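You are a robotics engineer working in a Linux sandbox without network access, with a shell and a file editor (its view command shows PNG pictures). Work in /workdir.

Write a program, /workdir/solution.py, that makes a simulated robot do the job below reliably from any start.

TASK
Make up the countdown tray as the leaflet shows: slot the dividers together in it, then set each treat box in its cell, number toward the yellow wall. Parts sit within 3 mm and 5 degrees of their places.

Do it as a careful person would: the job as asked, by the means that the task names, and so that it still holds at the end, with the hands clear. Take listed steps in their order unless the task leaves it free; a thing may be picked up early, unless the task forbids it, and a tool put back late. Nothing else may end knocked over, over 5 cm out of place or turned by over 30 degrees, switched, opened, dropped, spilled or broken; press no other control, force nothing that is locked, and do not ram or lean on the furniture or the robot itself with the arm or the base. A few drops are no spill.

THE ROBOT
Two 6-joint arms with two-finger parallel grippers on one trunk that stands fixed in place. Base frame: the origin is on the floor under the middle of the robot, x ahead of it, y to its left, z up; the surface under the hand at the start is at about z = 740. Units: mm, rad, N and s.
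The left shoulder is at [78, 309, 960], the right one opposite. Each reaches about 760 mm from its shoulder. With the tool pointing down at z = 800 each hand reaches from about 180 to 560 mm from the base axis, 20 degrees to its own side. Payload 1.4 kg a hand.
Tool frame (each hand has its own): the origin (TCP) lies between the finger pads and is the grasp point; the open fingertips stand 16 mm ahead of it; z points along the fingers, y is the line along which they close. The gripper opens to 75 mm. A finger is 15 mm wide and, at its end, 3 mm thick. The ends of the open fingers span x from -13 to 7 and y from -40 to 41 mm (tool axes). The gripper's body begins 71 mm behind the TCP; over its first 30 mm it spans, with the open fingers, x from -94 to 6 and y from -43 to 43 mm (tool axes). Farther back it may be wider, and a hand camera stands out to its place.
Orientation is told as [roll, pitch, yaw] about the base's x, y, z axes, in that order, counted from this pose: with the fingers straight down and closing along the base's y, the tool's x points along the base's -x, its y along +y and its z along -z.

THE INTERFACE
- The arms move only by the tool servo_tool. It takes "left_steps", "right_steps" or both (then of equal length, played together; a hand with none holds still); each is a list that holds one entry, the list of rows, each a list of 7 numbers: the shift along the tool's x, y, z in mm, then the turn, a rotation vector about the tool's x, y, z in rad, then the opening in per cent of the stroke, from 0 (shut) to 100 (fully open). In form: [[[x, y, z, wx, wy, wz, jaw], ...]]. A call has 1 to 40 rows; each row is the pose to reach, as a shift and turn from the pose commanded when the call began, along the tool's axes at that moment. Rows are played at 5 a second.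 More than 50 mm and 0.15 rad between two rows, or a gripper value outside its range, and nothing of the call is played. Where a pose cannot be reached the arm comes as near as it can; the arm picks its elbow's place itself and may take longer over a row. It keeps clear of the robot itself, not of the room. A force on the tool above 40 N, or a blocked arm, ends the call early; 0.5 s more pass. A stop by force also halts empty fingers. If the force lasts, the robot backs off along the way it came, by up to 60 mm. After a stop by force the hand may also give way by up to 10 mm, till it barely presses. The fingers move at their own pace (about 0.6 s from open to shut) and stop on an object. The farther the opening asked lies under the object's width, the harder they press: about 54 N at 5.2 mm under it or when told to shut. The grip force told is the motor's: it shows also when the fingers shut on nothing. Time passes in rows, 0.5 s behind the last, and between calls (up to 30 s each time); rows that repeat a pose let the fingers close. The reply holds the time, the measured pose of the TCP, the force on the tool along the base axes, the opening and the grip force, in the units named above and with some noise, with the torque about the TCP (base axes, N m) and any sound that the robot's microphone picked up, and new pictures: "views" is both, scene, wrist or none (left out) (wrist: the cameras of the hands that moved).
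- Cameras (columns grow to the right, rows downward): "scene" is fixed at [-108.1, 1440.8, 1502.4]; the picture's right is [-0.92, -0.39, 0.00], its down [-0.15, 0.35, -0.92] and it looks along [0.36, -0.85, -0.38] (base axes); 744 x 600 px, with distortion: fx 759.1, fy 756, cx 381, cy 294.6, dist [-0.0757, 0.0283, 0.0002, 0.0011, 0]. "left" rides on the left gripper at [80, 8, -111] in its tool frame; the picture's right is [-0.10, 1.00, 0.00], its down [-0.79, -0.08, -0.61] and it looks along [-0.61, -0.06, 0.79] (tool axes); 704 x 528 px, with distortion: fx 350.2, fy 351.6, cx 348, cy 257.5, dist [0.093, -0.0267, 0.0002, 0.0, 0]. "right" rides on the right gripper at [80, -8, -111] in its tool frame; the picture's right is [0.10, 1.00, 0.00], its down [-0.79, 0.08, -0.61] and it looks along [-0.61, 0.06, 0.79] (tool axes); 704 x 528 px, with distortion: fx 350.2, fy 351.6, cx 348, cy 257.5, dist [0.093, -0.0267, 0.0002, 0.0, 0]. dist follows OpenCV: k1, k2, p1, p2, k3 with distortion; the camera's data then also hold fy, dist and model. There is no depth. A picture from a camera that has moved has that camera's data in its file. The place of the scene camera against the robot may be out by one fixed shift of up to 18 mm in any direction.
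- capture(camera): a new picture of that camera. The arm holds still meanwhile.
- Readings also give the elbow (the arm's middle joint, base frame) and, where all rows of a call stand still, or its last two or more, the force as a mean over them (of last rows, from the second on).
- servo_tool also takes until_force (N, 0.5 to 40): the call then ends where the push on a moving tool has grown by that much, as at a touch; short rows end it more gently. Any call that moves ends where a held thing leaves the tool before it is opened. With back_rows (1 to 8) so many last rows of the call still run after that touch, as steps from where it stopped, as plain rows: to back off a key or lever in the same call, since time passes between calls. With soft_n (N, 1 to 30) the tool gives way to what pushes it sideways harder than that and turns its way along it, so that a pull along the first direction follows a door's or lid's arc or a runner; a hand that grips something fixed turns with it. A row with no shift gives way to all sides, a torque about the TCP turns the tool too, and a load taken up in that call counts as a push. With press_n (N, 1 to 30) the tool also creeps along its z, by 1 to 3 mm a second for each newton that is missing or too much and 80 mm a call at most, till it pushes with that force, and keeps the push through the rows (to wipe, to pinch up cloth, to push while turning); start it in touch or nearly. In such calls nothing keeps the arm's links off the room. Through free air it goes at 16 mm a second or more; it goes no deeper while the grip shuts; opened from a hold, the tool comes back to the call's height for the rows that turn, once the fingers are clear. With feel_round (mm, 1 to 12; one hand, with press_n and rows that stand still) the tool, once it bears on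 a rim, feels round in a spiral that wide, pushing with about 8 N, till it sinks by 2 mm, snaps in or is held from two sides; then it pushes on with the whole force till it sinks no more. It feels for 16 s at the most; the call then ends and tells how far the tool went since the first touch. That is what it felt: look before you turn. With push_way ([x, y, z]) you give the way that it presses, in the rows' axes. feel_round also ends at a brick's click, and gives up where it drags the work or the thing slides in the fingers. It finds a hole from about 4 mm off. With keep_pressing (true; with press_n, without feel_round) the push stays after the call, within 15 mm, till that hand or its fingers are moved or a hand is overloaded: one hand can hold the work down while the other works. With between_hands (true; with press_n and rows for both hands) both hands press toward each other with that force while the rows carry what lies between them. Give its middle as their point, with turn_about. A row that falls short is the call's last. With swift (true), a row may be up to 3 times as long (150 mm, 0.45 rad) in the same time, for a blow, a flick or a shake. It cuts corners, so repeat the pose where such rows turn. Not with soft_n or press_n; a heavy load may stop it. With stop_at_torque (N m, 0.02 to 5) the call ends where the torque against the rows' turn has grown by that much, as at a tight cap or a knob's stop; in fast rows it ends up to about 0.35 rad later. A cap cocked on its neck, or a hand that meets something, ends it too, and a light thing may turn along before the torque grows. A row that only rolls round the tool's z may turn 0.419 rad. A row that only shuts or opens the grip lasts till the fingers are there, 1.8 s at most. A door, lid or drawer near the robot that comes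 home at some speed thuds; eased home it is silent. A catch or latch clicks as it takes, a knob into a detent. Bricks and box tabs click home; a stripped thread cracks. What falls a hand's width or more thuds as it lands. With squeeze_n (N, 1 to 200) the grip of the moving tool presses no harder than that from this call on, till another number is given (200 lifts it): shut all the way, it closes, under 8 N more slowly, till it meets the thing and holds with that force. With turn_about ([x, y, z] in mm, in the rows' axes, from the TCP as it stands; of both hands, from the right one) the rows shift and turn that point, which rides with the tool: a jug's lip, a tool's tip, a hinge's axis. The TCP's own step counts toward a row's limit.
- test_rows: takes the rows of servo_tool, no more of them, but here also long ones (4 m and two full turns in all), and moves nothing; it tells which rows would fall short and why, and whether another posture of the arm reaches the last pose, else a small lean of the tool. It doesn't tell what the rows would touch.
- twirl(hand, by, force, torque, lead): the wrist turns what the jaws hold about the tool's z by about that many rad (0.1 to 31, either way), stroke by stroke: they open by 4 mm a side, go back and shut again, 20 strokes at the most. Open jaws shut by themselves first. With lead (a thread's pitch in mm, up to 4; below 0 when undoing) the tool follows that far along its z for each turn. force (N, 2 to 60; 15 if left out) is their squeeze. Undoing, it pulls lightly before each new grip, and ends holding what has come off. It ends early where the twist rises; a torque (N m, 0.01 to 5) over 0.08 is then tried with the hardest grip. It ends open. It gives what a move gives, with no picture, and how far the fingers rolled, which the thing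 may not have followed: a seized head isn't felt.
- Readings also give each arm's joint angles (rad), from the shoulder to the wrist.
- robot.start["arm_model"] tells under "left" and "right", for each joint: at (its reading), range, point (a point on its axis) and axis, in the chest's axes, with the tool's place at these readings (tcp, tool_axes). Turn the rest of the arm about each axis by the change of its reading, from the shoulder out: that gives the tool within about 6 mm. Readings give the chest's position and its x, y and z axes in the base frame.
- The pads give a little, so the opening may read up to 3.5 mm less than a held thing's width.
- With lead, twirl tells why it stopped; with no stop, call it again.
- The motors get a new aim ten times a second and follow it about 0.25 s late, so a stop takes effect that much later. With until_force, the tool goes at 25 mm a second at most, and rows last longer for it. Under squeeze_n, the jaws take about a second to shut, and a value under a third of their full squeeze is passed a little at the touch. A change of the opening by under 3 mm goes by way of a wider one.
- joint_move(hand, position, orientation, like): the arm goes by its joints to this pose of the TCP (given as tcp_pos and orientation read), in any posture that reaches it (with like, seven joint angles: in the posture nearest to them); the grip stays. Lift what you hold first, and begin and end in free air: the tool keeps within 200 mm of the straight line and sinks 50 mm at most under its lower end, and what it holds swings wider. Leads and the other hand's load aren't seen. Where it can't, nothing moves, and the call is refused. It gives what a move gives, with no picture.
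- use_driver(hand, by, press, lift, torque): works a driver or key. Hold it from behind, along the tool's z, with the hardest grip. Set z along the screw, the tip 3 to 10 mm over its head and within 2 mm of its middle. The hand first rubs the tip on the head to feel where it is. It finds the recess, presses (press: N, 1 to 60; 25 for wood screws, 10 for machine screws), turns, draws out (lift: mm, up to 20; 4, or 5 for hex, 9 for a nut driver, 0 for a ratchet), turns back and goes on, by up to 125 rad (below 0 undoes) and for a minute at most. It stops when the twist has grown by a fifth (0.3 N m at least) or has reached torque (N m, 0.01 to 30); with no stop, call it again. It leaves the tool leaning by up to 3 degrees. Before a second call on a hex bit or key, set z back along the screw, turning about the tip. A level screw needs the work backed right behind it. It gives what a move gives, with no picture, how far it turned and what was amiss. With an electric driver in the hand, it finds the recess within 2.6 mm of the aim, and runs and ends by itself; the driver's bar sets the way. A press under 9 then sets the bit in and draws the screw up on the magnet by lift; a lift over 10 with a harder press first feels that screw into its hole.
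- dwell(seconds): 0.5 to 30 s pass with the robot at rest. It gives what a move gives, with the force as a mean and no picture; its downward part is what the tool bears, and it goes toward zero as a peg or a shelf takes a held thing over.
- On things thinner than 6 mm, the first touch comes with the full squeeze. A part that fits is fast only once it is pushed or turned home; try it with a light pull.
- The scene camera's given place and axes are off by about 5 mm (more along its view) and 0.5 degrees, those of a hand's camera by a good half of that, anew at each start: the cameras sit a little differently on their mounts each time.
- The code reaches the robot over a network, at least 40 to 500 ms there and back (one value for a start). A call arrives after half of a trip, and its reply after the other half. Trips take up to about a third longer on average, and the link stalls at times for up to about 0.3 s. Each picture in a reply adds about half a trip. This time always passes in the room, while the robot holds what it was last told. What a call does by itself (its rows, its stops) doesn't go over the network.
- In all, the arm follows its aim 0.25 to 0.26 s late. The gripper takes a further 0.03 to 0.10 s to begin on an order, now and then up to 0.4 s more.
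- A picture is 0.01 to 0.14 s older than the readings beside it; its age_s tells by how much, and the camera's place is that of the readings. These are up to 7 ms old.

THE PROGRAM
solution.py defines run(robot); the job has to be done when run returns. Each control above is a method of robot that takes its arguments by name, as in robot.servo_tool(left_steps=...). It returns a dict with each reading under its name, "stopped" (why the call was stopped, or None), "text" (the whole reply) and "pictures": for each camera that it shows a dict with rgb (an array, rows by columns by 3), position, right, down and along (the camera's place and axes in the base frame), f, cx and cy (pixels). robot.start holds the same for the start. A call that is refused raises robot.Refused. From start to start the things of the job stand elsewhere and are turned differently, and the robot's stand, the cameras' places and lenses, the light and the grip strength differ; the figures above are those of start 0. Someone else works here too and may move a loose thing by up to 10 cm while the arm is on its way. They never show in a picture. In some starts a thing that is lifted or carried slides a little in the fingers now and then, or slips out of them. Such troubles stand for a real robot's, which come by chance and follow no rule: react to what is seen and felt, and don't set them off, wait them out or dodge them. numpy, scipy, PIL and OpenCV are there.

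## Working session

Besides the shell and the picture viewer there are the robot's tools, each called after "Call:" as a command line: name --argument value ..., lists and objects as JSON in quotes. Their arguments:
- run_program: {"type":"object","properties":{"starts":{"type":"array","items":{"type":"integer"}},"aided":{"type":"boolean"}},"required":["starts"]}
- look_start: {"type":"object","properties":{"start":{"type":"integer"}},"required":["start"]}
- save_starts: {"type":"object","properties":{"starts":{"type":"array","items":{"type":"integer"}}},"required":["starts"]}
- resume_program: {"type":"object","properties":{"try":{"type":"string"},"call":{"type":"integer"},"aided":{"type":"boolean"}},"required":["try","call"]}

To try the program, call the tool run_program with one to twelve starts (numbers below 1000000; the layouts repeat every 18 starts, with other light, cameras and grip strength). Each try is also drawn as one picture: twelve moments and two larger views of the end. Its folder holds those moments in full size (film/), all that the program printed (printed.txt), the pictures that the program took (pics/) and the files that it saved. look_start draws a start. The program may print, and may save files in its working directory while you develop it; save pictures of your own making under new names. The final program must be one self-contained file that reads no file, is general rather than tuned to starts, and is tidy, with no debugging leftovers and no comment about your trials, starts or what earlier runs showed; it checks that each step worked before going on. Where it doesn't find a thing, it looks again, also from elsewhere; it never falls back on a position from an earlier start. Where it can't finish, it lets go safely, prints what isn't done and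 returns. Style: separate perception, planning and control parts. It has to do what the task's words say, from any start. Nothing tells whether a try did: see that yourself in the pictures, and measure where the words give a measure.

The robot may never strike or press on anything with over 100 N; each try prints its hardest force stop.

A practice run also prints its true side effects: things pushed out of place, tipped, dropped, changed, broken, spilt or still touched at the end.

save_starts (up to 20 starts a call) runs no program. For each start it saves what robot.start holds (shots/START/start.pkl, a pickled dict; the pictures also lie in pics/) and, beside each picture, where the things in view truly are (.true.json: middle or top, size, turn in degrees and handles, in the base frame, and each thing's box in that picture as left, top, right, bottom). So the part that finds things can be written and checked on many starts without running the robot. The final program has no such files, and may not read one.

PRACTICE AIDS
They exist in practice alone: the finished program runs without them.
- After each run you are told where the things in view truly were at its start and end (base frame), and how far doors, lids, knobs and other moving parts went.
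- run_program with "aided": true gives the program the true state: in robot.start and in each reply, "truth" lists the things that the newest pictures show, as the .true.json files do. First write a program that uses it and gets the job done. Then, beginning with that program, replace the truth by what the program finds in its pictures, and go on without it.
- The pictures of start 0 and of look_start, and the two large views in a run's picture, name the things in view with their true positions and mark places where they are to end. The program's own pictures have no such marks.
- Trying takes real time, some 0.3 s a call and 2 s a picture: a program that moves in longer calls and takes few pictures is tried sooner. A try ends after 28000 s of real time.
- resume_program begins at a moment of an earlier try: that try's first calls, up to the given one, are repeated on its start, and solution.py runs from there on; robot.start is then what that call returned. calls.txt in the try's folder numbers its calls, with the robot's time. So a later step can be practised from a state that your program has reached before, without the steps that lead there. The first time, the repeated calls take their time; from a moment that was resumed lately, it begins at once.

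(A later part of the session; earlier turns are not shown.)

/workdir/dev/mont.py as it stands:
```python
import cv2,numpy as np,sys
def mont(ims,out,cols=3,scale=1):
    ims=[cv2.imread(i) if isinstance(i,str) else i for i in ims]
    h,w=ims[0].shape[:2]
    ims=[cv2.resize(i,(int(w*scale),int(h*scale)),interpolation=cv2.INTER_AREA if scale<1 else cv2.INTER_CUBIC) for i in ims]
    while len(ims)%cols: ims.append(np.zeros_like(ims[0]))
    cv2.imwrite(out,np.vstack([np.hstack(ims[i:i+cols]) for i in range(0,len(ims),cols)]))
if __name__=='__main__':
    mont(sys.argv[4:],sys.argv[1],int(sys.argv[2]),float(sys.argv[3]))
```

```bash
cd /workdir; cat src/p5_plan.py src/p6_control.py
```

```text
# ======================================================================================
# Planning: what stands where, which grasp to take, and which way to go
# ======================================================================================

TRAY_WALL = ((LINER[1][0], TRAY[0][1], 0.0), TRAY[1])
TRAY_BOTTOM = (TRAY[0], (TRAY[1][0], TRAY[1][1], TRAY_FLOOR))
KNOB = ((KNOB_X - KNOB_RADIUS, -KNOB_RADIUS, BOX[1][2]), (KNOB_X + KNOB_RADIUS, KNOB_RADIUS, KNOB_TOP))
FURNITURE = [(np.eye(4), MAT), (np.eye(4), ((-900, -1500, -100), (900, 1500, TABLE))),
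             (shift(210, 0, TABLE) @ turn(y=35 * DEG), ((0, -330, 0), (60, 250, 330)))]       # mat, table, leaflet
ROBOT_BODY = [((-200, -460, 700), (175, 460, 900)), ((-200, -380, 700), (125, 380, 1050))]   # in the base frame
FINGER_REACH = 16.0                                  # of the fingertips beyond the TCP
DIVIDER_OPENING, KNOB_OPENING = 20.0, 32.0
YAWS = np.arange(0, 360, 15) * DEG
PITCHES = np.array([-20, -10, 0, 8, 16, 24, 32, 40, 48, 56]) * DEG
STAGING_X, STAGING_YS = -168.0, (0, 60, -60, 130, -130, 220, -220, 320, -320)    # board x, and y in the base frame


class Part:
    """A divider or a box: its place in the tray's frame, and its pose where it was last seen loose."""

    def __init__(self, colour, shape, place):
        self.colour, self.shape, self.place = colour, shape, place
        self.name = colour + (" treat box" if shape is BOX else " divider")
        self.pose, self.seated = None, False


class Scene:
    """What is known of the things on the table."""

    def __init__(self):
        self.tray = np.eye(4)
        self.base = None                             # the robot's base frame
        self.dividers = [Part(colour, DIVIDER, place) for colour, place in DIVIDER_STEPS]
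        self.boxes = [Part(colour, BOX, place) for colour, place in BOX_STEPS.items()]

    def blocks(self, skip=None):
        """All obstacles but one part, as poses and bounds."""
        blocks = FURNITURE + [(self.base, bounds) for bounds in ROBOT_BODY] + [(self.tray, TRAY_BOTTOM)]
        blocks += [(self.tray @ turn(z=quarter * 90 * DEG), TRAY_WALL) for quarter in range(4)]
        for part in self.dividers + self.boxes:
            pose = self.tray @ part.place if part.seated else part.pose
            if part is not skip and pose is not None:
                blocks += [(pose, bounds) for bounds in ((BOX, KNOB) if part.shape is BOX else (DIVIDER,))]
        return blocks


def hand_balls(hand, gap):
    """Balls, as rows of centre and radius in the tool frame, that stand for the hand and its camera."""
    balls = [(90, 8 * SIDE[hand], -120, 28), (45, 0, -110, 15), (-44, 0, -166, 80)]
    balls += [(x, y, -75, 14) for x in (-85, -55, -25, 0) for y in (-50, -25, 0, 25, 50)]
    levels, fars, thicknesses = np.array(FINGER_SECTIONS[::-1]).T
    for z in (FINGER_REACH, 10, 4, -3, -10, -18, -28, -40, -54):
        far, thickness = np.interp(z, levels, fars), np.interp(z, levels, thicknesses)
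        balls += [(x, way * (gap / 2 + thickness), z, 0) for way in (-1, 1) for x in (far, (far + FINGER_FACE) / 2, FINGER_FACE)]
    return np.array(balls, float)


def part_balls(shape, held):
    """Points on the lower edges of a held part, as balls in the tool frame."""
    feet = corners(shape[0], (*shape[1][:2], 0))[[0, 2, 6, 4, 0]]
    points = np.vstack([feet] + [points_along(a, b, 10)[0] for a, b in zip(feet, feet[1:])])
    return np.c_[apply(held, points), np.zeros(len(points))]


def clearance(poses, balls, blocks):
    """For each tool pose, the least distance between the balls and the blocks."""
    poses = np.array(poses)
    centres = np.einsum("nij,mj->nmi", poses[:, :3, :3], balls[:, :3]) + poses[:, None, :3, 3]
    least = np.full(len(poses), np.inf)
    for pose, (low, high) in blocks:
        local = apply(inverse(pose), centres)
        outside = np.maximum(np.maximum(low - local, local - high), 0)
        least = np.minimum(least, (np.sqrt((outside ** 2).sum(-1)) - balls[:, 3]).min(1))
    return least


def posture_cost(model, pose):
    joints = model.joints_for(pose, rounds=0)
    margin = joint_margin(joints)
    return 0.12 / margin + 0.15 * joints[5] ** 2 + 0.5 * (joints[4] - math.pi / 2) ** 2 if margin > 0.05 else math.inf


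def backed_off(pose):
    """Where the hand waits before it takes a part at this tool pose, and after it has let go."""
    return shift(z=15) @ pose @ shift(z=-40)


def working_costs(model, poses, gap, blocks):
    """How awkward it is to work at each of these tool poses, and to leave it upward."""
    costs = np.array([posture_cost(model, pose) for pose in poses])
    usable = np.flatnonzero(np.isfinite(costs))
    if len(usable):
        balls = hand_balls(model.hand, gap)
        room = np.minimum(*(clearance([way(poses[index]) for index in usable], balls, blocks) for way in (np.array, backed_off)))
        costs[usable] += np.where(room > 2, 4 / np.maximum(room, 1) ** 1.3, np.inf)
        costs[usable] += [0.3 * posture_cost(model, shift(z=65) @ poses[index]) for index in usable]
    return costs


class Move:
    """One transfer of a part. The grasp is the tool's pose in the part's frame; `goal` is None for its place in the tray."""

    def __init__(self, cost, hand, grasp, goal=None, flip=0.0):
        self.cost, self.hand, self.grasp, self.goal, self.flip = cost, hand, grasp, goal, flip


def divider_grasp(offset, pitch):
    return hand_pose((offset, 0, 15 + 4 * math.sin(abs(pitch))), 0, pitch) @ shift(z=-FINGER_REACH)


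def plan_divider(scene, models, part):
    """The easiest way to take a divider from the rack to its grooves, or None."""
    choices = list(itertools.product((-50, -42, -10, -5, 0, 5), np.arange(-10, 46, 5) * DEG))
    grasps = [divider_grasp(*choice) for choice in choices]
    own = np.array([(pitch / (30 * DEG)) ** 2 + (offset / 35) ** 2 for offset, pitch in choices])
    blocks, moves = scene.blocks(part), []
    for hand, model in models.items():
        picks = working_costs(model, [part.pose @ grasp for grasp in grasps], DIVIDER_OPENING, blocks)
        for flip in (0.0, math.pi):
            slot = scene.tray @ part.place @ turn(z=flip)
            costs = own + 0.5 * picks + working_costs(model, [slot @ grasp for grasp in grasps], 10, blocks)
            moves.append(Move(costs.min(), hand, grasps[costs.argmin()], flip=flip))
    return cheapest(moves)


def knob_grasp(yaw, pitch):
    """The fingertips' lowest corner comes to lie on the knob's axis, just over the lid."""
    return hand_pose((KNOB_X, 0, BOX[1][2] + 3), yaw, pitch) @ shift(-FINGER_FACE * np.clip(pitch / (30 * DEG), -1, 1), 0, -FINGER_REACH)


def plan_box(scene, models, part, detour_cost):
    """The easiest way to take a box to its cell, or to a free spot for a new grasp; None if there is none."""
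    grasps = [[knob_grasp(yaw, pitch) for pitch in PITCHES] for yaw in YAWS]
    blocks = scene.blocks(part)

    def table(pose):
        poses = [pose @ grasp for row in grasps for grasp in row]
        return {hand: working_costs(model, poses, KNOB_OPENING, blocks).reshape(len(YAWS), -1) for hand, model in models.items()}

    def best(costs, hand, goal=None, extra=0.0):
        yaw, pitch = np.unravel_index(costs.argmin(), costs.shape)
        return Move(costs.min() + extra, hand, grasps[yaw][pitch], goal)

    tipping = (PITCHES / (35 * DEG)) ** 2
    picks = {hand: 0.5 * costs + 0.3 * tipping for hand, costs in table(part.pose).items()}
    places = {hand: costs + tipping for hand, costs in table(scene.tray @ part.place).items()}
    moves = [best(picks[hand] + places[hand], hand) for hand in models]
    if min(move.cost for move in moves) > min(costs.min() for costs in places.values()) + detour_cost:
        for spot in staging_spots(scene, blocks):
            stays = table(spot @ shift(-KNOB_X))
            for steps, yaw in enumerate(YAWS):
                turned = {hand: 0.4 * np.roll(costs, -steps, axis=0) for hand, costs in stays.items()}
                onward = min((turned[hand] + places[hand]).min() for hand in models) + detour_cost
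                moves += [best(picks[hand] + turned[hand], hand, spot @ turn(z=yaw) @ shift(-KNOB_X), onward) for hand in models]
    return cheapest(moves)


def staging_spots(scene, blocks):
    """Free places on the table, in front of the mat, for the knob of a box."""
    spots = [shift(STAGING_X, apply(scene.base, (STAGING_X - scene.base[0, 3], y, 0))[1], TABLE) for y in STAGING_YS]
    raised = [block for block in blocks if block[1][1][2] > 0]
    return [spot for spot, room in zip(spots, clearance(spots, np.array([[0, 0, 25, 43.0]]), raised)) if room > 12]


def plan_lookouts(scene, models, point, distance):
    """Hands and tool poses, easiest first and from differing sides, whose cameras see a point beside the fingers."""
    lookouts = []
    for hand, model in models.items():
        sight = apply(model.mount, distance * unit(np.array([0, -0.3, 1.0])))
        for yaw in YAWS[::3]:
            poses = [hand_pose(point, yaw, pitch) @ shift(*-sight) for pitch in PITCHES[1:]]
            costs = np.array([posture_cost(model, pose) for pose in poses]) + (PITCHES[1:] / (30 * DEG)) ** 2
            costs[clearance(poses, hand_balls(hand, 75), scene.blocks()) < 30] = math.inf
            lookouts.append((costs.min(), hand, poses[costs.argmin()]))
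    return [(hand, pose) for cost, hand, pose in sorted(lookouts, key=lambda lookout: lookout[0]) if math.isfinite(cost)]


def cheapest(moves):
    return min((move for move in moves if math.isfinite(move.cost)), key=lambda move: move.cost, default=None)


def sweep(model, start, end, bow):
    """Tool poses from one to another: on a straight line, or with `bow` 1 on an arc about the shoulder."""
    root = model.root[:3, 3] * (1, 1, 0)

    def polar(pose):
        x, y, z = pose[:3, 3] - root
        return np.array([math.hypot(x, y), math.atan2(y, x), z, wrap(math.atan2(-pose[0, 1], pose[1, 1]) - math.atan2(y, x))])

    first, last = polar(start), polar(end)
    tips = [rotation((0, 0, -ends[1] - ends[3])) @ pose[:3, :3] for ends, pose in ((first, start), (last, end))]
    tipping = rotation_vector(tips[0].T @ tips[1])
    angle = math.hypot(last[1] + last[3] - first[1] - first[3], np.linalg.norm(tipping))
    poses = []
    for share in np.linspace(0, 1, 2 + int(max(np.linalg.norm((end - start)[:3, 3]) / 38, angle / 0.115))):
        radius, azimuth, z, yaw = first + share * (last - first)
        arc = root + (radius * math.cos(azimuth), radius * math.sin(azimuth), z)
        position = bow * arc + (1 - bow) * (start + share * (end - start))[:3, 3]
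        poses.append(frame(rotation((0, 0, azimuth + yaw)) @ tips[0] @ rotation(share * tipping), position))
    return poses


def plan_route(model, start, goal, balls, blocks):
    """Joint readings for the lowest clear way: straight up, across, and straight down. None if there is no way."""
    routes = []
    for height, bow in itertools.product(min(start[2, 3], goal[2, 3]) + np.arange(0, 181, 12), (0, 1)):
        poses = sweep(model, *(shift(z=max(0, height - pose[2, 3])) @ pose for pose in (start, goal)), bow)
        path = np.array([within_range(model.joints_for(pose, rounds=1)) for pose in poses])
        room = clearance([model.tool(joints) for joints in path], balls, blocks).min()
        if np.abs(np.diff(path, axis=0)).max() < 0.6:
            routes.append((room, [path[0], *path, path[-1], model.joints_for(goal)]))
            if room > 14:
                break
    room, path = max(routes, key=lambda route: route[0], default=(0, None))
    return path if room > 4 else None


# ======================================================================================
# Control: moving one arm and looking through its camera
# ======================================================================================

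OPEN = 75.0
DITHER = (0.016, -0.014, 0.012, -0.010, 0.008, -0.006, 0.004, -0.002)      # a fading shake that undoes the joints' friction
DITHER_SHARES = np.array([0.8, 1.0, -1.0, 1.0, 0.6, 0.6])
GLIDE_DITHER = 0.012


class Setback(Exception):
    """A step did not work out; it may be tried again."""


class Arm:
    """One arm: plays paths, keeps its model up to date and takes pictures."""

    def __init__(self, robot, hand):
        self.robot, self.hand, self.opening = robot, hand, OPEN
        self.cast = np.full(3, 1 / 3)                # the camera's colour cast
        self.droop = np.zeros(6)                     # how far the joints come to rest short of their command
        self._read(robot.start)
        self.command = self.joints
        mount = np.array([[-0.097 * SIDE[hand], -0.787, -0.609], [0.995, -0.077 * SIDE[hand], -0.06 * SIDE[hand]], [0, -0.612, 0.791]])
        left, _, right = np.linalg.svd(mount)
        self.model = ArmModel(hand, frame(left @ right, (80, 8 * SIDE[hand], -111.5)))
        self.mount_covariance = adjoint(self.model.mount) @ spread((3, 3, 4), 0.3) @ adjoint(self.model.mount).T

    def _read(self, reply):
        roll, pitch, yaw = reply[self.hand + "_orientation"]
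        pose = shift(*reply[self.hand + "_tcp_pos"]) @ turn(z=yaw) @ turn(y=pitch) @ turn(x=roll) @ frame(DOWN)
        self.joints = backward(self.hand, inverse(arm_root(self.hand)) @ pose)
        self.gap = reply[self.hand + "_finger_gap"]

    def _arrive(self, reply, centred=False):
        before = self.joints
        self._read(reply)
        self.model.moved(before, self.joints, centred)

    @property
    def pose(self):
        """Where the tool truly is."""
        return self.model.tool(self.joints)

    def anchor(self):
        """Command the present pose outright, so that later rows count from a known pose."""
        self.command = within_range(self.joints)
        pose = arm_root(self.hand) @ forward(self.hand, self.command)
        axes = pose[:3, :3] @ DOWN
        orientation = [math.atan2(axes[2, 1], axes[2, 2]), -math.asin(axes[2, 0]), math.atan2(axes[1, 0], axes[0, 0])]
        try:
            self._arrive(self.robot.joint_move(hand=self.hand, position=pose[:3, 3].tolist(), orientation=orientation,
                                               like=np.insert(self.command, 2, 0.0).tolist()))
        except self.robot.Refused as refusal:
            print("The", self.hand, "arm refused to hold its pose:", refusal)

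    def play(self, path, centred=False):
        """Play a path of joint commands, one to a row."""
        path = [within_range(joints) for joints in path]
        while path:
            part, path = path[:40], path[40:]
            back = inverse(forward(self.hand, self.command))
            rows = [[*pose_step(back @ forward(self.hand, joints)).tolist(), 100 * self.opening / OPEN] for joints in part]
            try:
                reply = self.robot.servo_tool(**{self.hand + "_steps": [rows]})
            except self.robot.Refused as refusal:
                raise Setback(f"a move was refused: {refusal}") from None
            self._arrive(reply, centred)
            self.command = part[-1]
            if reply["stopped"] or "out of reach" in reply["text"] or np.abs(self.joints - self.command).max() > 0.15:
                self.anchor()
                raise Setback(f"the {self.hand} arm stopped short: {reply['stopped'] or 'pose not reached'}")

    def rows_through(self, waypoints, speed):
        """Joint commands that lead through these joint readings at no more than this speed."""
        path = [self.command]
        for joints in waypoints:
            start, way = path[-1], within_range(joints + self.droop) - path[-1]
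            fine = [forward(self.hand, start + way * share) for share in np.linspace(0, 1, 5)]
            steps = np.array([pose_step(inverse(a) @ b) for a, b in zip(fine, fine[1:])])
            count = math.ceil(4 * max(np.linalg.norm(steps[:, :3], axis=1).max() / (speed / 5),
                                      np.linalg.norm(steps[:, 3:], axis=1).max() / 0.135, 0.01))
            path += [start + way * (row + 1) / count for row in range(count)]
        return path[1:]

    def follow(self, waypoints, speed=220.0, exact=False):
        """Move through joint readings. An exact move ends with a dither and learns the droop."""
        path = self.rows_through(waypoints, speed)
        self.play(path + [path[-1] + swing * DITHER_SHARES for swing in DITHER + (0,) if exact], exact)
        if exact:
            self.droop = np.clip(self.droop + 0.4 * (within_range(waypoints[-1]) - self.joints), -0.025, 0.025)

    def go(self, *poses, speed=220.0, exact=False):
        self.follow([self.model.joints_for(pose) for pose in poses], speed, exact)

    def miss(self, pose, points):
        """How far these points of the tool frame lie from where the pose would put them; height counts less."""
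        return float(np.linalg.norm((apply(self.pose, points) - apply(pose, points)) * (1, 1, 0.3), axis=1).max())

    def settle(self, pose, points, tolerance, tries=4):
        """Bring these points of the tool frame close to where the pose puts them."""
        for _ in range(tries):
            self.go(pose, speed=80, exact=True)
            print("      settle %.2f" % self.miss(pose, points), (self.pose - pose)[:3, 3], self.droop * 1000)  # DEV
            if self.miss(pose, points) < tolerance:
                break

    def glide(self, *poses, speed=12.0):
        """Move slowly through these poses, with a dither all the way: the tool keeps to its line and presses softly."""
        path = self.rows_through([self.model.joints_for(pose) for pose in poses], speed)
        swings = [GLIDE_DITHER * (-1) ** (len(path) - row) for row in range(len(path))] + [*DITHER[2:], 0]
        self.play([path[min(row, len(path) - 1)] + swing * DITHER_SHARES for row, swing in enumerate(swings)], True)

    def grip(self, opening):
        self.opening = opening
        self.play([self.command])

    def capture(self):
        return View(self.robot.capture(camera=self.hand)["pictures"][self.hand])

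    def learn_mount(self, view):
        """Find the camera's place on the hand from the open fingers in a picture."""
        fit = fit_fingers(view, self.hand, self.gap, self.model.mount, self.mount_covariance + spread(0.3, 0.02))
        if fit.inliers >= 35:
            self.model.mount, self.mount_covariance = inverse(fit.pose), fit.covariance
        return fit.inliers >= 35

    def learn_board(self, view):
        """Look for the board in a picture and place the arm by it. False if it does not show."""
        camera = self.pose @ self.model.mount
        fit = find_board(view, camera)
        if fit is not None:
            self.model.root = inverse(flat(camera @ fit.pose)) @ self.model.root
            self._observe(fit)
        return fit is not None

    def _observe(self, fit):
        covariance = np.linalg.inv(fit.information + np.linalg.inv(spread(100, 30)))
        self.model.observe(self.joints, inverse(fit.pose), adjoint(fit.pose) @ covariance @ adjoint(fit.pose).T)

    def locate(self, view, tray):
        """Find the camera's pose and the colours for a picture taken at the present joints."""
        view.hidden = hand_mask(view, self.hand, self.gap, self.model.mount, 3)
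        fit = fit_board(view, *self.model.camera(self.joints), tray)
        view.on_board = board_fit_is_good(fit)
        if view.on_board:
            self._observe(fit)
        view.camera = self.pose @ self.model.mount
        grey = mat_grey(view)
        self.cast = self.cast if grey is None else grey / grey.sum()
        view.palette = Palette(0.97 * view.level * self.cast if grey is None else grey)
        view.fit = fit  # DEV
        return view
```

```bash
cd /workdir; cat src/p7_task.py; cat dev/lib.py dev/pic.py dev/replay.py dev/t21.py
```

```text
# ======================================================================================
# The task
# ======================================================================================

def far_lookout(azimuth):
    return np.array([azimuth, 0.3, 1.25, 1.33, math.pi / 2, 0])


def near_lookout(azimuth):
    return np.array([azimuth, -0.15, 1.75, 1.48, math.pi / 2, 0])


PARK = near_lookout(-0.7)
SEARCH_LOOKOUTS = [far_lookout(0.7), far_lookout(0.15), far_lookout(-0.25), far_lookout(-0.75),
                   near_lookout(-1.0), near_lookout(-0.3), near_lookout(0.3), near_lookout(0.85)]
RIM = TRAY[1][2] - TRAY_FLOOR                        # height of the tray's rim over a seated part's underside
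DIVIDER_FEET = np.array([(DIVIDER[0][0], 0, 0), (DIVIDER[1][0], 0, 0)])
DIVIDER_TILT = 5 * DEG
SIDE_TRIALS = (0.0, 0.0, 0.7, -0.7, 0.0, 1.3, -1.3, 0.0)
CELL_TRIALS = ((0, 0), (0, 0), (1.5, 0), (-1.5, 0), (0, 1.5), (0, -1.5), (0, 0))
DETOUR_COST = 2.0


def tilted_divider(inward, sideways, height, tilt):
    """A divider's pose in the frame of its seat, told by its near lower corner."""
    return shift(DIVIDER[0][0] + inward, sideways, height) @ turn(y=-tilt) @ shift(DIVIDER[1][0])


class Job:
    """Does the leaflet's steps with both arms, one arm at a time."""

    def __init__(self, robot):
        self.robot, self.scene = robot, Scene()
        self.arms = {hand: Arm(robot, hand) for hand in ("right", "left")}
        self.models = {hand: arm.model for hand, arm in self.arms.items()}
        self.busy = None                             # the arm that is not parked

    # ---- Looking ----

    def look(self, arm):
        """Take a picture, and follow the tray in it."""
        view = arm.locate(arm.capture(), self.scene.tray)
        seated = [(part.colour, part.place) for part in self.scene.dividers if part.seated]
        fit = fit_tray(view, self.scene.tray, spread((1, 1, 0.1), (0.05, 0.05, 0.5)), seated)
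        if view.on_board and fit.inliers >= 60:
            self.scene.tray = flat(view.camera @ fit.pose)
        print("   look", len(LOG.log) - 1, view.on_board, view.fit.inliers, "tray", fit.inliers, len(fit.errors), self.scene.tray[:2, 3], "%.2f" % (heading(self.scene.tray) / DEG))  # DEV
        return view

    def get_bearings(self, arm):
        """Learn the arm's camera and its place against the board."""
        arm.anchor()
        arm.learn_mount(View(self.robot.start["pictures"][arm.hand]))
        for lookout in (far_lookout(0.35), far_lookout(0.55), near_lookout(0.5), far_lookout(0.1)):
            arm.follow([lookout])
            view = arm.capture()
            arm.learn_mount(view)
            if arm.learn_board(view):
                self.scene.base = arm.model.root @ step_pose(arm.model.state[ArmModel.ROOT]) @ inverse(arm_root(arm.hand))
                return arm.locate(view, self.scene.tray)
        raise Setback(f"the {arm.hand} camera does not find the mat and the tray")

    def survey(self):
        """Look over the whole table with both hands and note where the parts are."""
        views = []
        for arm in self.arms.values():
            views.append(self.get_bearings(arm))
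            for lookout in (far_lookout(-0.4), near_lookout(0.1), PARK):
                arm.follow([lookout])
                views.append(self.look(arm))
        self.note_rack(views)
        for part in self.scene.boxes:
            fit = max(filter(None, (find_box(view, part.colour) for view in views)), key=box_fit_quality, default=None)
            part.pose = None if fit is None else fit.place
            print(part.name, fit and (part.pose[:3, 3], round(heading(part.pose) / DEG - 90), round(lean(part.pose) / DEG), "%.2f" % fit.knob_lead))  # DEV

    def note_rack(self, views):
        """Give each divider that has no pose yet the first free place of the rack that shows its colour."""
        for part in self.scene.dividers:
            taken = [other.pose[1, 3] for other in self.scene.dividers if other.pose is not None and not other.seated]
            for y in RACK:
                free = all(abs(y - other) > 10 for other in taken)
                if part.pose is None and free and any(divider_shows(view, shift(y=y), part.colour) for view in views):
                    part.pose = shift(y=y)
            print(part.name, part.pose is not None and part.pose[:3, 3])  # DEV

    def search_views(self, around):
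        """Pictures in which to seek a thing: first of the place where it was, then of the whole table."""
        if around is not None:
            for hand, pose in plan_lookouts(self.scene, self.models, around, 300)[:2]:
                arm = self.use(hand)
                self.travel(arm, pose)
                yield self.look(arm)
        for hand in sorted(self.arms, key=lambda hand: self.arms[hand] is not self.busy):
            arm = self.use(hand)
            for lookout in SEARCH_LOOKOUTS:
                self.travel(arm, arm.model.tool(lookout))
                yield self.look(arm)

    def search_box(self, part, around):
        for view in self.search_views(around):
            fit = find_box(view, part.colour)
            if fit is not None:
                part.pose = fit.place
                return
        raise Setback("it is not to be seen")

    # ---- Getting about ----

    def use(self, hand):
        """Park the other arm and give this one."""
        if self.busy not in (None, self.arms[hand]):
            self.park()
        self.busy = self.arms[hand]
        return self.busy

    def park(self):
        if self.busy is not None:
            self.travel(self.busy, self.busy.model.tool(PARK))
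            self.busy = None

    def travel(self, arm, goal, part=None, held=None, exact=False):
        """Go to a pose on a clear way, with an empty hand or holding a part."""
        balls = hand_balls(arm.hand, max(arm.gap, arm.opening))
        if part is not None:
            balls = np.vstack([balls, part_balls(part.shape, held)])
        route = plan_route(arm.model, arm.pose, goal, balls, self.scene.blocks(part))
        if route is None:
            raise Setback("no clear way")
        arm.follow(route, exact=exact)

    # ---- Dividers ----

    def take_divider(self, arm, part, move):
        """Lift a divider out of the rack; gives its pose in the tool frame."""
        arm.opening = DIVIDER_OPENING
        self.travel(arm, shift(z=35) @ part.pose @ move.grasp, exact=True)
        view = self.look(arm)
        fit = fit_divider(view, inverse(view.camera) @ part.pose, spread((2, 1, 0.3), (1, 0.2, 0.5)), part.colour)
        part.pose = flat(view.camera @ fit.pose)
        print("   rack", fit.inliers, len(fit.errors), part.pose[:3, 3])  # DEV
        arm.glide(part.pose @ move.grasp, speed=25)
        arm.grip(0)
        if not 0.8 < arm.gap < 4.5:
            raise Setback("the fingers did not close on the divider")
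        view = self.look(arm)
        fit = fit_divider(view, inverse(view.camera) @ part.pose, spread((1, 0.7, 0.2), (1, 0.2, 0.7)), part.colour)
        held = arm.model.mount @ fit.pose
        print("   held", fit.inliers, len(fit.errors), pose_step(move.grasp @ held) * [1, 1, 1, 57, 57, 57])  # DEV
        arm.glide(shift(z=18) @ part.pose @ inverse(held), speed=25)
        return held

    def recheck_divider(self, arm, part, held):
        """Look at the tray and at the divider in the fingers; gives its pose in the tool frame."""
        view = self.look(arm)
        fit = fit_divider(view, inverse(arm.model.mount) @ held, spread((0.7, 0.1, 0.3), (0.1, 0.2, 0.1)), part.colour)
        print("   recheck", fit.inliers, len(fit.errors), pose_step(inverse(held) @ arm.model.mount @ fit.pose) * [1, 1, 1, 57, 57, 57])  # DEV
        return arm.model.mount @ fit.pose

    def slot_divider(self, arm, part, held, flip):
        """Dip the near end into its groove, slide it against the wall, lower the far end, and push it home."""
        def seat():
            return self.scene.tray @ part.place @ turn(z=flip)

        def tool_at(*where):
            return seat() @ tilted_divider(*where) @ inverse(held)

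        def feet():
            print("      feet", apply(inverse(seat()) @ arm.pose @ held, DIVIDER_FEET).ravel())  # DEV
            return apply(inverse(seat()) @ arm.pose @ held, DIVIDER_FEET)

        self.travel(arm, tool_at(1, 0, RIM + 10, DIVIDER_TILT), part, held, exact=True)
        for sideways in SIDE_TRIALS:
            held = self.recheck_divider(arm, part, held)
            arm.settle(tool_at(1, sideways, RIM + 3.5, DIVIDER_TILT), apply(held, DIVIDER_FEET), 0.7)
            feet()  # DEV
            arm.glide(tool_at(1, sideways, RIM - 8, DIVIDER_TILT))
            if feet()[0, 2] < RIM - 4:
                for _ in range(3):
                    arm.glide(tool_at(-1.3, sideways, RIM - 8, 0.85 * DIVIDER_TILT))
                    near, far = feet()
                    if near[0] < DIVIDER[0][0] + 0.3 and abs(far[1] - sideways) < 0.7:
                        break
                arm.glide(tool_at(-1.3, sideways, RIM - 8, 0.5 * DEG))
                if feet()[1, 2] < RIM - 3.5:
                    arm.glide(tool_at(0, 0, -2.5, 0))
                    if feet()[:, 2].max() < 2:
                        print("   SEATED")  # DEV
                        return held
            print("   MISSED")  # DEV
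            self.look(arm); feet()  # DEV
            arm.glide(shift(z=RIM + 6 - feet()[:, 2].min()) @ arm.pose, speed=25)
        raise Setback("the divider does not enter its grooves")

    def place_divider(self, part):
        move = plan_divider(self.scene, self.models, part)
        arm = self.use(move.hand)
        held = self.take_divider(arm, part, move)
        held = self.slot_divider(arm, part, held, move.flip)
        arm.grip(10)
        arm.go(shift(z=30) @ arm.pose, speed=60)
        part.seated = True
        self.look(arm)

    # ---- Treat boxes ----

    def reach_box(self, part, detour_cost):
        """Bring the better hand close to a box, seen from there; gives the arm and the move."""
        for _ in range(5):
            move = plan_box(self.scene, self.models, part, detour_cost)
            if move is None:
                raise Setback("it is out of reach")
            print("  plan", move.hand, "%.1f" % move.cost, "pitch", round(math.asin(-move.grasp[2, 0]) / DEG), move.goal is not None and move.goal[:2, 3])  # DEV
            arm = self.use(move.hand)
            arm.opening = KNOB_OPENING
            self.travel(arm, backed_off(part.pose @ move.grasp))
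            view = self.look(arm)
            fit = refit_box(view, part.pose, part.colour)
            print("   box shown %.2f sup %.2f col %.2f knob %.2f lead %.2f" % (fit.shown, fit.support, fit.colour, fit.knob, fit.knob_lead), pose_step(inverse(part.pose) @ fit.place) * [1, 1, 1, 57, 57, 57])  # DEV
            fit = fit if box_fit_is_good(fit) and fit.support > 0.85 else find_box(view, part.colour)
            if fit is None:
                self.search_box(part, part.pose[:3, 3])
                continue
            change, part.pose = pose_step(inverse(part.pose) @ fit.place), fit.place
            if np.linalg.norm(change[:3]) < 10 and np.linalg.norm(change[3:]) < 9 * DEG:
                return arm, move
        raise Setback("it does not stay where it was seen")

    def take_box(self, arm, part, move):
        arm.glide(part.pose @ move.grasp, speed=45)
        print("   at knob", pose_step(inverse(part.pose @ move.grasp) @ arm.pose) * [1, 1, 1, 57, 57, 57])  # DEV
        held = inverse(arm.pose) @ part.pose
        held[1, 3] -= apply(held, (KNOB_X, 0, 50))[1]
        arm.grip(0)
        print("   gap", arm.gap)  # DEV
        if not 9 < arm.gap < 17:
            raise Setback("the fingers did not close on the knob")
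        return held

    def recheck_box(self, arm, part, held):
        """Look at the tray and at the box in the fingers; gives its pose in the tool frame."""
        view = self.look(arm)
        fit = fit_box(view, inverse(arm.model.mount) @ held, spread(1.5, (2, 2, 3)), part.colour)
        print("   held shown %.2f sup %.2f col %.2f" % (fit.shown, fit.support, fit.colour), pose_step(inverse(held) @ arm.model.mount @ fit.pose) * [1, 1, 1, 57, 57, 57], np.sqrt(np.diag(fit.covariance)) * [1, 1, 1, 57, 57, 57])  # DEV
        return arm.model.mount @ fit.pose

    def seat_box(self, arm, part, held):
        """Lower a box into its cell; if it lands on an edge, lift it and aim anew."""
        def tool_at(offset, height):
            return self.scene.tray @ part.place @ shift(*offset, height) @ inverse(held)

        def height():
            print("      box", pose_step(inverse(self.scene.tray @ part.place) @ arm.pose @ held) * [1, 1, 1, 57, 57, 57])  # DEV
            return apply(inverse(self.scene.tray @ part.place) @ arm.pose @ held, corners(BOX[0], (*BOX[1][:2], 0)))[:, 2].mean()

        self.travel(arm, tool_at((0, 0), BOX[1][2] + 9), part, held, exact=True)
        for offset in CELL_TRIALS:
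            held = self.recheck_box(arm, part, held)
            arm.glide(tool_at(offset, RIM + 8), tool_at(offset, RIM - 7), speed=20)
            if height() < RIM - 3.5:
                arm.glide(tool_at((0, 0), -1.5), speed=25)
                if height() < 2:
                    return
            print("   MISSED")  # DEV
            arm.glide(shift(z=BOX[1][2] + 7 - height()) @ arm.pose, speed=30)
        raise Setback("it does not enter its cell")

    def set_box_down(self, arm, part, held, spot):
        self.travel(arm, shift(z=15) @ spot @ inverse(held), part, held)
        arm.glide(shift(z=-2.5) @ spot @ inverse(held), speed=25)
        part.pose = resting(*(arm.pose @ held)[:2, 3], heading(arm.pose @ held))[0]
        self.let_go(arm, KNOB_OPENING)

    def let_go(self, arm, opening):
        arm.grip(opening)
        arm.go(backed_off(arm.pose), speed=90)

    def place_box(self, part):
        if part.pose is None:
            self.search_box(part, None)
        for detours in range(4):
            arm, move = self.reach_box(part, DETOUR_COST * 2 ** detours)
            held = self.take_box(arm, part, move)
            if move.goal is None:
                self.seat_box(arm, part, held)
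                self.let_go(arm, KNOB_OPENING)
                part.seated = True
                view = self.look(arm)
                fit = fit_box(view, inverse(view.camera) @ self.scene.tray @ part.place, spread((2, 2, 2), (2, 2, 3)), part.colour)  # DEV
                print("   PLACED shown %.2f sup %.2f col %.2f" % (fit.shown, fit.support, fit.colour), pose_step(inverse(self.scene.tray @ part.place) @ view.camera @ fit.pose) * [1, 1, 1, 57, 57, 57])  # DEV
                return
            self.set_box_down(arm, part, held, move.goal)
        raise Setback("no grasp leads to its cell")


def run(robot):
    job = Job(robot)
    job.survey()
    for part in job.scene.dividers + job.scene.boxes:
        for attempt in range(2):
            print(part.name, "t", LOG.now())
            try:
                (job.place_box if part.shape is BOX else job.place_divider)(part)
                break
            except Setback as setback:
                print("SETBACK", setback)
                job.look(job.busy)
                job.let_go(job.busy, KNOB_OPENING)
                job.look(job.busy)
                for _ in zip(range(2), job.search_views(job.busy.pose[:3, 3] * (1, 1, 0))):
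                    pass
        else:
            break
    job.park()
import glob,pickle,sys,json
sys.path.insert(0,'/workdir/dev')
from mont import mont
for _f in sorted(glob.glob('/workdir/src/p*.py')): exec(compile(open(_f).read(),_f,'exec'))
np.set_printoptions(precision=2,suppress=True,linewidth=200)
class Fake:
    def __init__(s,start): s.start=start
def truth(s):
    T={}
    for c in ['scene','right','left']:
        for t in json.load(open(f'/workdir/shots/{s}/pics/000_{c}.true.json'))['things']: T.setdefault(t['name'],t)
    d=min([t for c in ['scene','right','left'] for t in json.load(open(f'/workdir/shots/{s}/pics/000_{c}.true.json'))['things'] if 'divider' in t['name']],key=lambda t:t['centre'][1])
    T['tray']=(d['centre'][0],d['centre'][1]-125)
    return T
def bgr(v): return v.rgb[...,::-1].astype(np.uint8).copy()
def dots(im,uv,col,r=1):
    for p in uv: cv2.circle(im,tuple(np.round(p).astype(int)),r,col,-1)
def load_views():
    V=[]
    for o in pickle.load(open('/workdir/dev/views.pkl','rb')):
        v=View(o['pic']);v.__dict__.update({k:x for k,x in o.items() if k!='pic'});v.hidden=hand_mask(v,v.h,v.gap,v.mount,3);v.on_board=True;v.palette=Palette(mat_grey(v));V.append(v)
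    return V
import pickle,sys,cv2,numpy as np
sys.path.insert(0,'/workdir/dev')
from mont import mont
import glob
L=pickle.load(open(glob.glob('/workdir/runs/%s*'%sys.argv[1])[0]+'/log.pkl','rb'))
cols=int(sys.argv[2]);sc=float(sys.argv[3]);crop=eval(sys.argv[4]);ims=[]
for i in map(int,sys.argv[5:]):
    im=list(L[i][2]['pictures'].values())[0]['rgb'][...,::-1].copy()
    im=(255*(im/255.)**0.8).astype(np.uint8)
    if crop: im=im[crop[1]:crop[3],crop[0]:crop[2]].copy()
    cv2.putText(im,str(i),(3,14),0,.5,(0,0,255),1);ims.append(im)
mont(ims,'/workdir/pics/a.png',cols,sc)
exec(open('/workdir/dev/lib.py').read())
def replay(run,upto=10**9,tray=np.eye(4)):
    """list of views with camera poses, from a log"""
    L=pickle.load(open(glob.glob('/workdir/runs/%s*'%run)[0]+'/log.pkl','rb'))
    d=L[0][2];arms={h:Arm(Fake(d),h) for h in SIDE};found={h:False for h in SIDE};V={}
    for h,a in arms.items(): a.learn_mount(View(d['pictures'][h]))
    for i,e in enumerate(L[:upto]):
        if e[0]=='mark' or not i: continue
        r=e[2]
        for h,a in arms.items():
            if h+'_tcp_pos' in r and (h+'_steps' in e[1] or e[1].get('hand')==h):
                b=a.joints;a._read(r);a.model.moved(b,a.joints,False)
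            if e[0]=='capture' and e[1]['camera']==h:
                v=View(r['pictures'][h])
                if not found[h]:
                    b=find_board(a,v)
                    if b is None: continue
                    a.model.root=inverse(b[0])@a.model.root;found[h]=True
                    f=b[1];cov=np.linalg.inv(f.information + np.linalg.inv(spread(100, 30)))
                    a.model.observe(a.joints,inverse(f.pose),adjoint(f.pose)@cov@adjoint(f.pose).T)
                a.locate(v,tray);v.i=i;v.h=h;v.tool=a.pose;v.mount=a.model.mount;v.gap=a.gap;V[i]=v
    return V
exec(open('/workdir/dev/lib.py').read())
import time
def setup(s):
    T=truth(s);tr=T['tray'];sc=Scene();sc.base=shift(-tr[0],-tr[1],-746)
    models={}
    for h in SIDE:
        m=ArmModel(h,np.eye(4));m.root=shift(-tr[0],-tr[1])@m.root;m.state[4]=0;models[h]=m
    for p,y in zip(sc.dividers,(125,209,167,251)): p.pose=shift(y=y)
    for p in sc.boxes:
        t=T.get(p.name)
        if t: p.pose=shift(t['centre'][0]-tr[0],t['centre'][1]-tr[1],t['foot_top_z'][0]-746+(2 if t['tilt'] else 0))@turn(z=(t['yaw']+90)*DEG)
    return sc,models,tr
def pit(g): return round(math.asin(np.clip(-g[2,0],-1,1))/DEG)
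if __name__=='__main__':
  for s in map(int,sys.argv[1:]):
    sc,models,tr=setup(s);t0=time.time();out=[]
    for p in sc.dividers:
        m=plan_divider(sc,models,p)
        if m is None: out.append('NONE');continue
        G=sc.tray@p.place@turn(z=m.flip);md=models[m.hand]
        r=plan_route(md,shift(z=15)@p.pose@m.grasp,shift(z=40)@G@m.grasp,np.vstack([hand_balls(m.hand,3),part_balls(DIVIDER,inverse(m.grasp))]),sc.blocks(p))
        out.append('%s%.1f p%d o%d h%s'%(m.hand[0],m.cost,pit(m.grasp),round(apply(m.grasp,(0,0,16))[0]),r and round((md.tool(r[len(r)//2])@inverse(m.grasp))[2,3])));p.seated=True
    print(s,tr,out);out=[]
    for p in sc.boxes:
        if p.pose is None: p.seated=True;continue
        o=p.colour
        for k in range(4):
            m=plan_box(sc,models,p,2.0+2*k)
            if m is None: o+=' NONE';break
            G=sc.tray@p.place if m.goal is None else m.goal;md=models[m.hand]
            r=plan_route(md,shift(z=15)@p.pose@m.grasp,shift(z=40)@G@m.grasp,np.vstack([hand_balls(m.hand,14),part_balls(BOX,inverse(m.grasp))]),sc.blocks(p))
            o+=' %s%.1f p%d h%s'%(m.hand[0],m.cost,pit(m.grasp),r and round((md.tool(r[len(r)//2])@inverse(m.grasp))[2,3]))
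            if m.goal is None: break
            p.pose=m.goal;o+=' >'
        p.seated=True;out.append(o)
    print('   ',' | '.join(out),round(time.time()-t0,1))
```

```bash
cd /workdir; ls runs; sed -n 1,140p runs/008_start38/printed.txt | grep -v settle | cut -c1-150
```

```text
002_start9
003_start15
004_start12
005_start20
006_start33
007_start19
007_start36
008_start38
008_start39
008_start41
008_start43
008_start48
008_start51
   look 5 True 880 tray 0 0 [0. 0.] 0.00
   look 7 True 449 tray 123 125 [-0.03  0.12] 0.07
   look 9 True 453 tray 0 0 [-0.03  0.12] 0.07
   look 14 True 481 tray 0 0 [-0.03  0.12] 0.07
   look 16 True 371 tray 135 147 [0.08 0.19] 0.08
   look 18 True 398 tray 0 0 [0.08 0.19] 0.08
black divider [  0. 125.   0.]
black divider [  0. 209.   0.]
purple divider [  0. 167.   0.]
purple divider [  0. 251.   0.]
green treat box (array([ -67.73, -227.66,    0.1 ]), -207, 0, '1.36')
white treat box (array([-30.07, 427.28,  -5.95]), 78, 0, '1.19')
orange treat box (array([  48.05, -515.74,   -5.98]), -161, 0, '1.37')
red treat box (array([ 130.76, -238.91,    0.04]), -32, 0, '1.31')
yellow treat box (array([-123.92,  369.25,   -6.01]), 42, 0, '0.87')
purple treat box (array([ 158.44, -419.98,   -0.01]), 76, 1, '1.08')
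black treat box (array([ -68.97, -330.13,    0.13]), -30, 0, '1.07')
pink treat box (array([146.6 , 371.47,  -2.9 ]), 84, 7, '1.89')
teal treat box (array([  11.96, -143.16,    0.03]), -57, 0, '1.08')
black divider t 21.7
   look 20 True 335 tray 254 254 [0.06 0.17] -0.08
   rack 159 167 [  1.44 125.18   0.  ]
   look 23 True 231 tray 158 172 [-0.14  0.28] -0.13
   held 34 36 [ 0.34 -0.1  -0.64 -0.07  0.12  0.07]
   look 26 True 306 tray 225 265 [-0.01  0.25] 0.02
   recheck 33 33 [ 0.38  0.03  0.11  0.01  0.08 -0.  ]
      feet [-79.4   -0.31  31.98  81.02  -0.48  45.66]
      feet [-78.28   0.37  22.76  82.07   0.24  37.26]
      feet [-79.09  -0.33  22.04  81.39  -1.39  34.91]
      feet [-79.52   0.37  20.9   80.89  -0.36  34.65]
      feet [-79.39  -0.1   21.08  81.06  -0.62  34.44]
      feet [-80.54   0.3   20.45  80.44   0.21  22.93]
      feet [-78.11   0.46   3.84  82.86  -0.14   6.94]
   MISSED
   look 34 True 241 tray 228 244 [0.72 1.35] -0.15
      feet [-78.18   0.16   4.13  82.79   0.46   7.31]
      feet [-78.18   0.16   4.13  82.79   0.46   7.31]
   look 36 True 324 tray 276 297 [0.28 1.72] -0.08
   recheck 32 35 [ 0.04  0.04 -0.01  0.01  0.01 -0.  ]
      feet [-79.72  -0.58  30.78  80.68  -0.86  44.6 ]
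      feet [-79.39   3.51  26.83  80.89   3.28  42.01]
   MISSED
   look 42 True 278 tray 197 221 [0.27 1.75] -0.10
      feet [-78.19   2.97  27.11  82.08   2.46  42.43]
      feet [-78.19   2.97  27.11  82.08   2.46  42.43]
   look 44 True 302 tray 164 199 [0.21 2.01] -0.01
   recheck 30 36 [-0.01  0.02 -0.    0.01  0.01  0.01]
      feet [-79.96   1.06  30.08  80.42   0.94  44.14]
      feet [-77.84   2.66  26.99  82.47   2.66  41.89]
   MISSED
   look 50 True 281 tray 243 267 [0.13 1.74] -0.18
      feet [-78.83   2.89  27.06  81.46   3.56  42.12]
      feet [-78.83   2.89  27.06  81.46   3.56  42.12]
   look 52 True 290 tray 176 210 [0.18 2.43] -0.09
   recheck 27 28 [-0.02  0.01  0.01  0.01  0.01  0.01]
      feet [-80.02  -1.1   28.39  80.36  -0.64  42.47]
      feet [-78.45   0.82  25.98  81.78   0.74  41.72]
   MISSED
   look 58 True 262 tray 196 269 [0.05 1.88] -0.15
      feet [-78.69   0.79  26.03  81.54   0.85  41.81]
      feet [-78.69   0.79  26.03  81.54   0.85  41.81]
   look 60 True 281 tray 258 267 [0.27 1.8 ] -0.12
   recheck 30 30 [-0.03  0.01  0.    0.01  0.01  0.01]
      feet [-79.39   0.08  31.61  80.98  -0.01  45.8 ]
      feet [-78.73   2.32  26.23  81.55   2.41  41.46]
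   MISSED
   look 66 True 291 tray 193 261 [0.05 1.81] -0.13
      feet [-79.47   3.06  26.85  80.81   3.35  42.06]
      feet [-79.47   3.06  26.85  80.81   3.35  42.06]
   look 68 True 296 tray 214 218 [0.35 1.68] -0.05
   recheck 30 35 [-0.02  0.03 -0.01  0.01  0.01  0.01]
      feet [-79.06   1.63  32.54  81.34   1.    46.42]
      feet [-76.71   1.66  20.46  83.51   0.69  36.31]
      feet [-77.93   2.03  21.84  82.45   1.54  35.93]
      feet [-77.85   1.71  21.3   82.5    0.87  35.74]
      feet [-77.74   2.14  23.11  82.61   1.21  37.53]
      feet [-77.6    3.81  28.28  83.26   3.14  34.9 ]
   MISSED
   look 75 True 326 tray 151 231 [0.22 3.4 ] 0.19
      feet [-75.09   4.24  28.58  85.76   2.74  35.41]
      feet [-75.09   4.24  28.58  85.76   2.74  35.41]
   look 77 True 343 tray 191 229 [0.32 3.48] 0.27
   recheck 36 37 [-0.01  0.04 -0.02  0.01  0.01  0.01]
      feet [-78.95  -2.33  30.14  81.45  -2.52  44.14]
      feet [-79.21  -0.41  22.4   81.1   -0.59  37.24]
      feet [-78.61  -0.64  21.61  81.83  -1.89  35.01]
      feet [-79.64  -0.03  21.97  80.77  -0.97  35.7 ]
      feet [-79.41  -0.21  21.72  81.03  -0.7   35.1 ]
      feet [-80.11  -0.45  20.34  80.86  -0.94  23.14]
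      feet [-78.91  -0.11   4.86  82.07  -0.49   6.95]
   MISSED
   look 88 True 262 tray 234 246 [0.21 4.98] 0.08
      feet [-78.32   0.14   5.05  82.66   0.64   7.33]
      feet [-78.32   0.14   5.05  82.66   0.64   7.33]
   look 90 True 340 tray 249 294 [-0.49  5.3 ] 0.12
   recheck 33 37 [-0.04  0.03 -0.02  0.01  0.01  0.01]
      feet [-79.71   0.01  30.96  80.73   0.37  44.31]
      feet [-79.54   1.44  26.65  80.77   1.66  41.48]
   MISSED
   look 93 True 294 tray 204 274 [-0.64  5.02] 0.08
      feet [-80.14   1.92  27.01  80.16   2.44  41.93]
      feet [-80.14   1.92  27.01  80.16   2.44  41.93]
SETBACK the divider does not enter its grooves
   look 95 True 296 tray 221 265 [-0.41  5.13] 0.12
   look 98 True 357 tray 264 279 [-0.53  5.44] 0.09
   look 100 True 983 tray 251 251 [-0.55  5.16] 0.12
   look 102 True 870 tray 264 282 [-0.29  5.31] 0.07
black divider t 211.2
   look 104 True 331 tray 120 122 [-0.64  5.39] -0.01
   rack 12 12 [  1.44 125.34   0.  ]
SETBACK the fingers did not close on the divider
   look 107 True 196 tray 112 120 [-0.61  5.2 ] -0.03
   look 110 True 379 tray 127 135 [-0.49  5.18] -0.05
   look 112 True 1074 tray 308 321 [-0.45  5.17] 0.07
   look 114 True 1077 tray 251 257 [-0.47  5.09] 0.06
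real 426 cpu 15 calls 116 pics 35
```

```bash
cd /workdir; for s in 39 41 43 48 51; do echo "== $s"; awk '/^green treat box t/{exit} /divider t /{p=1} p' runs/008_start$s/printed.txt | grep -E "divider t|MISSED|SEATED|rack|held" | tr '\n' ' ' | sed 's/  */ /g; s/\(black\|purple\) divider/\n&/g'; echo; done; python dev/t21.py 2 2>&1 | tail -3
```

```text
== 39

black divider t 23.6 rack 127 129 [ -0.09 125.29 0. ] held 67 71 [ 0.21 -0.09 1.27 -0.17 -0.12 -0. ] MISSED SEATED 
black divider t 103.8 rack 92 104 [ -0.11 209.14 0. ] held 43 48 [ 0.09 0.06 -0.61 -0.26 0.05 -0.16] SEATED 
purple divider t 158.8 rack 92 102 [ 0.06 167.35 0. ] held 67 73 [-2.51 0.33 -1.57 0.06 0.25 -0.05] MISSED MISSED SEATED 
purple divider t 264.3 rack 105 112 [ 0.2 251.1 0. ] held 51 54 [-1.64 0.07 -1.89 -0.16 0.44 -0.22] MISSED SEATED 
== 41

black divider t 21.1 rack 104 120 [ -0.23 125.17 0. ] held 63 66 [ 0.2 0.24 -1.49 0.37 0.11 -0.04] SEATED 
black divider t 74.0 rack 91 102 [ -0.09 209.13 0. ] held 50 57 [ 0.06 0.13 -0.27 0.21 -0.09 -0.04] MISSED SEATED 
purple divider t 138.5 rack 110 118 [ 0.11 167.34 0. ] held 62 70 [ 0.54 0.26 0.08 0.26 -0.07 0.05] SEATED 
purple divider t 182.4 rack 101 107 [ -0.02 251.18 0. ] held 69 69 [-0.47 0.02 0.1 -0.03 0.16 -0.11] SEATED 
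== 43

black divider t 21.9 rack 125 133 [ 0.01 125.2 0. ] held 67 69 [ 0.75 0.17 0.51 0.18 -0.07 0.04] SEATED 
black divider t 77.4 rack 105 112 [ 0.05 209.15 0. ] held 52 59 [-0.42 0.14 0.55 0.17 0.07 0.04] SEATED 
purple divider t 120.4 rack 126 133 [ 0.1 167.31 0. ] held 68 72 [-0.74 0.1 -0.53 0.13 0.2 -0.06] SEATED 
purple divider t 161.3 rack 117 122 [ 0.02 251.09 0. ] held 65 72 [-1.73 0.2 -1.84 0.35 0.3 0.12] MISSED SEATED 
== 48

black divider t 21.1 rack 102 110 [ -0.04 125.26 0. ] held 56 63 [ 0.16 0. -0.15 -0.02 -0.14 -0.17] SEATED 
black divider t 75.1 rack 104 113 [ -0.02 209.2 0. ] held 57 61 [-1.11 0.16 -1.15 0.06 0.37 0.1 ] SEATED 
purple divider t 121.7 rack 101 107 [ -0.15 167.35 0. ] held 61 67 [-0.35 0.27 -0.92 0.2 0.27 0.11] SEATED 
purple divider t 166.7 rack 97 111 [ 0.09 250.11 0. ] held 65 67 [-1.68 0.15 -1.03 -0.05 0.37 0.04] SEATED 
== 51

black divider t 18.8 rack 87 101 [ -0.03 125.16 0. ] held 45 57 [-0.27 -0.11 -0.72 -0.12 0.13 -0.29] SEATED 
black divider t 65.9 rack 90 101 [ 0.02 209.11 0. ] held 53 53 [ 0.58 -0.06 0.94 -0.16 -0.07 -0.13] MISSED SEATED 
purple divider t 128.2 rack 116 130 [ -0.03 167.31 0. ] held 64 72 [-0.83 0.26 -0.59 0.44 0.45 -0.09] SEATED 
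purple divider t 165.9 rack 109 118 [ 0.03 251.08 0. ] held 62 68 [-0.93 -0.08 -0.94 -0.18 0.21 -0.15] SEATED 
2 (530.0, -5.0) ['l3.5 p40 o-10 h51', 'l1.6 p20 o-10 h51', 'l1.9 p30 o5 h51', 'l1.3 p20 o0 h51']
    green r2.2 p32 h75 | white l3.3 p40 h69 | orange r2.9 p40 h81 | red r2.8 p40 h75 | yellow l2.2 p32 h71 | purple r4.1 p40 h75 > l1.5 p24 h69 | black r1.1 p16 h63 | pink l3.8 p40 h71 > r1.3 p16 h69 | teal r1.5 p24 h87 5.2
```

```bash
cd /workdir; cat dev/t22.py; python dev/pic.py 008_start38 2 1.0 None 20 23 26 34
```

```text
exec(open('/workdir/dev/lib.py').read())
def track(path):
    L=pickle.load(open(path+'/log.pkl','rb'));arms={h:Arm(Fake(L[0][2]),h) for h in SIDE};cmd={};out=[]
    for i,(n,k,r) in enumerate(L):
        if n=='joint_move':
            h=k['hand'];ro,pi,ya=k['orientation'];cmd[h]=inverse(arm_root(h))@shift(*k['position'])@turn(z=ya)@turn(y=pi)@turn(x=ro)@frame(DOWN);arms[h]._read(r)
        if n=='servo_tool':
            for h in SIDE:
                if h+'_steps' not in k: continue
                rows=k[h+'_steps'][0];Q=np.array([backward(h,cmd[h]@step_pose(np.array(x[:6]))) for x in rows]);c0=backward(h,cmd[h]);cmd[h]=cmd[h]@step_pose(np.array(rows[-1][:6]));b=arms[h].joints;arms[h]._read(r)
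                out.append(dict(i=i,h=h,Q=Q,c0=c0,q0=b,q=arms[h].joints,t=r['t'],r=r))
    return out
if __name__=='__main__':
  for p in sys.argv[1:]:
    O=track(p)
    for h in SIDE:
        S=[o for o in O if o['h']==h and 10<=len(o['Q'])<=11 and abs(o['Q'][-9,1]-o['Q'][-1,1]-.016)<1e-4]
        if not S: continue
        E=np.array([o['q']-o['Q'][-1] for o in S])*1e3;E0=np.array([o['q0']-o['Q'][-1] for o in S])*1e3
        print(p,h,len(S),'mean',E.mean(0),'sd',E.std(0),'corr with before',[round(np.corrcoef(E[:,j],E0[:,j])[0,1],2) for j in range(6)])
        for o,e in list(zip(S,E))[:14]: print('  ',o['i'],e,o['Q'][-1])
        for o in O:
            if o['h']==h and len(o['Q'])==1: print('   hold',o['i'],(o['q0']-o['Q'][-1])*1e3,(o['q']-o['Q'][-1])*1e3)
```

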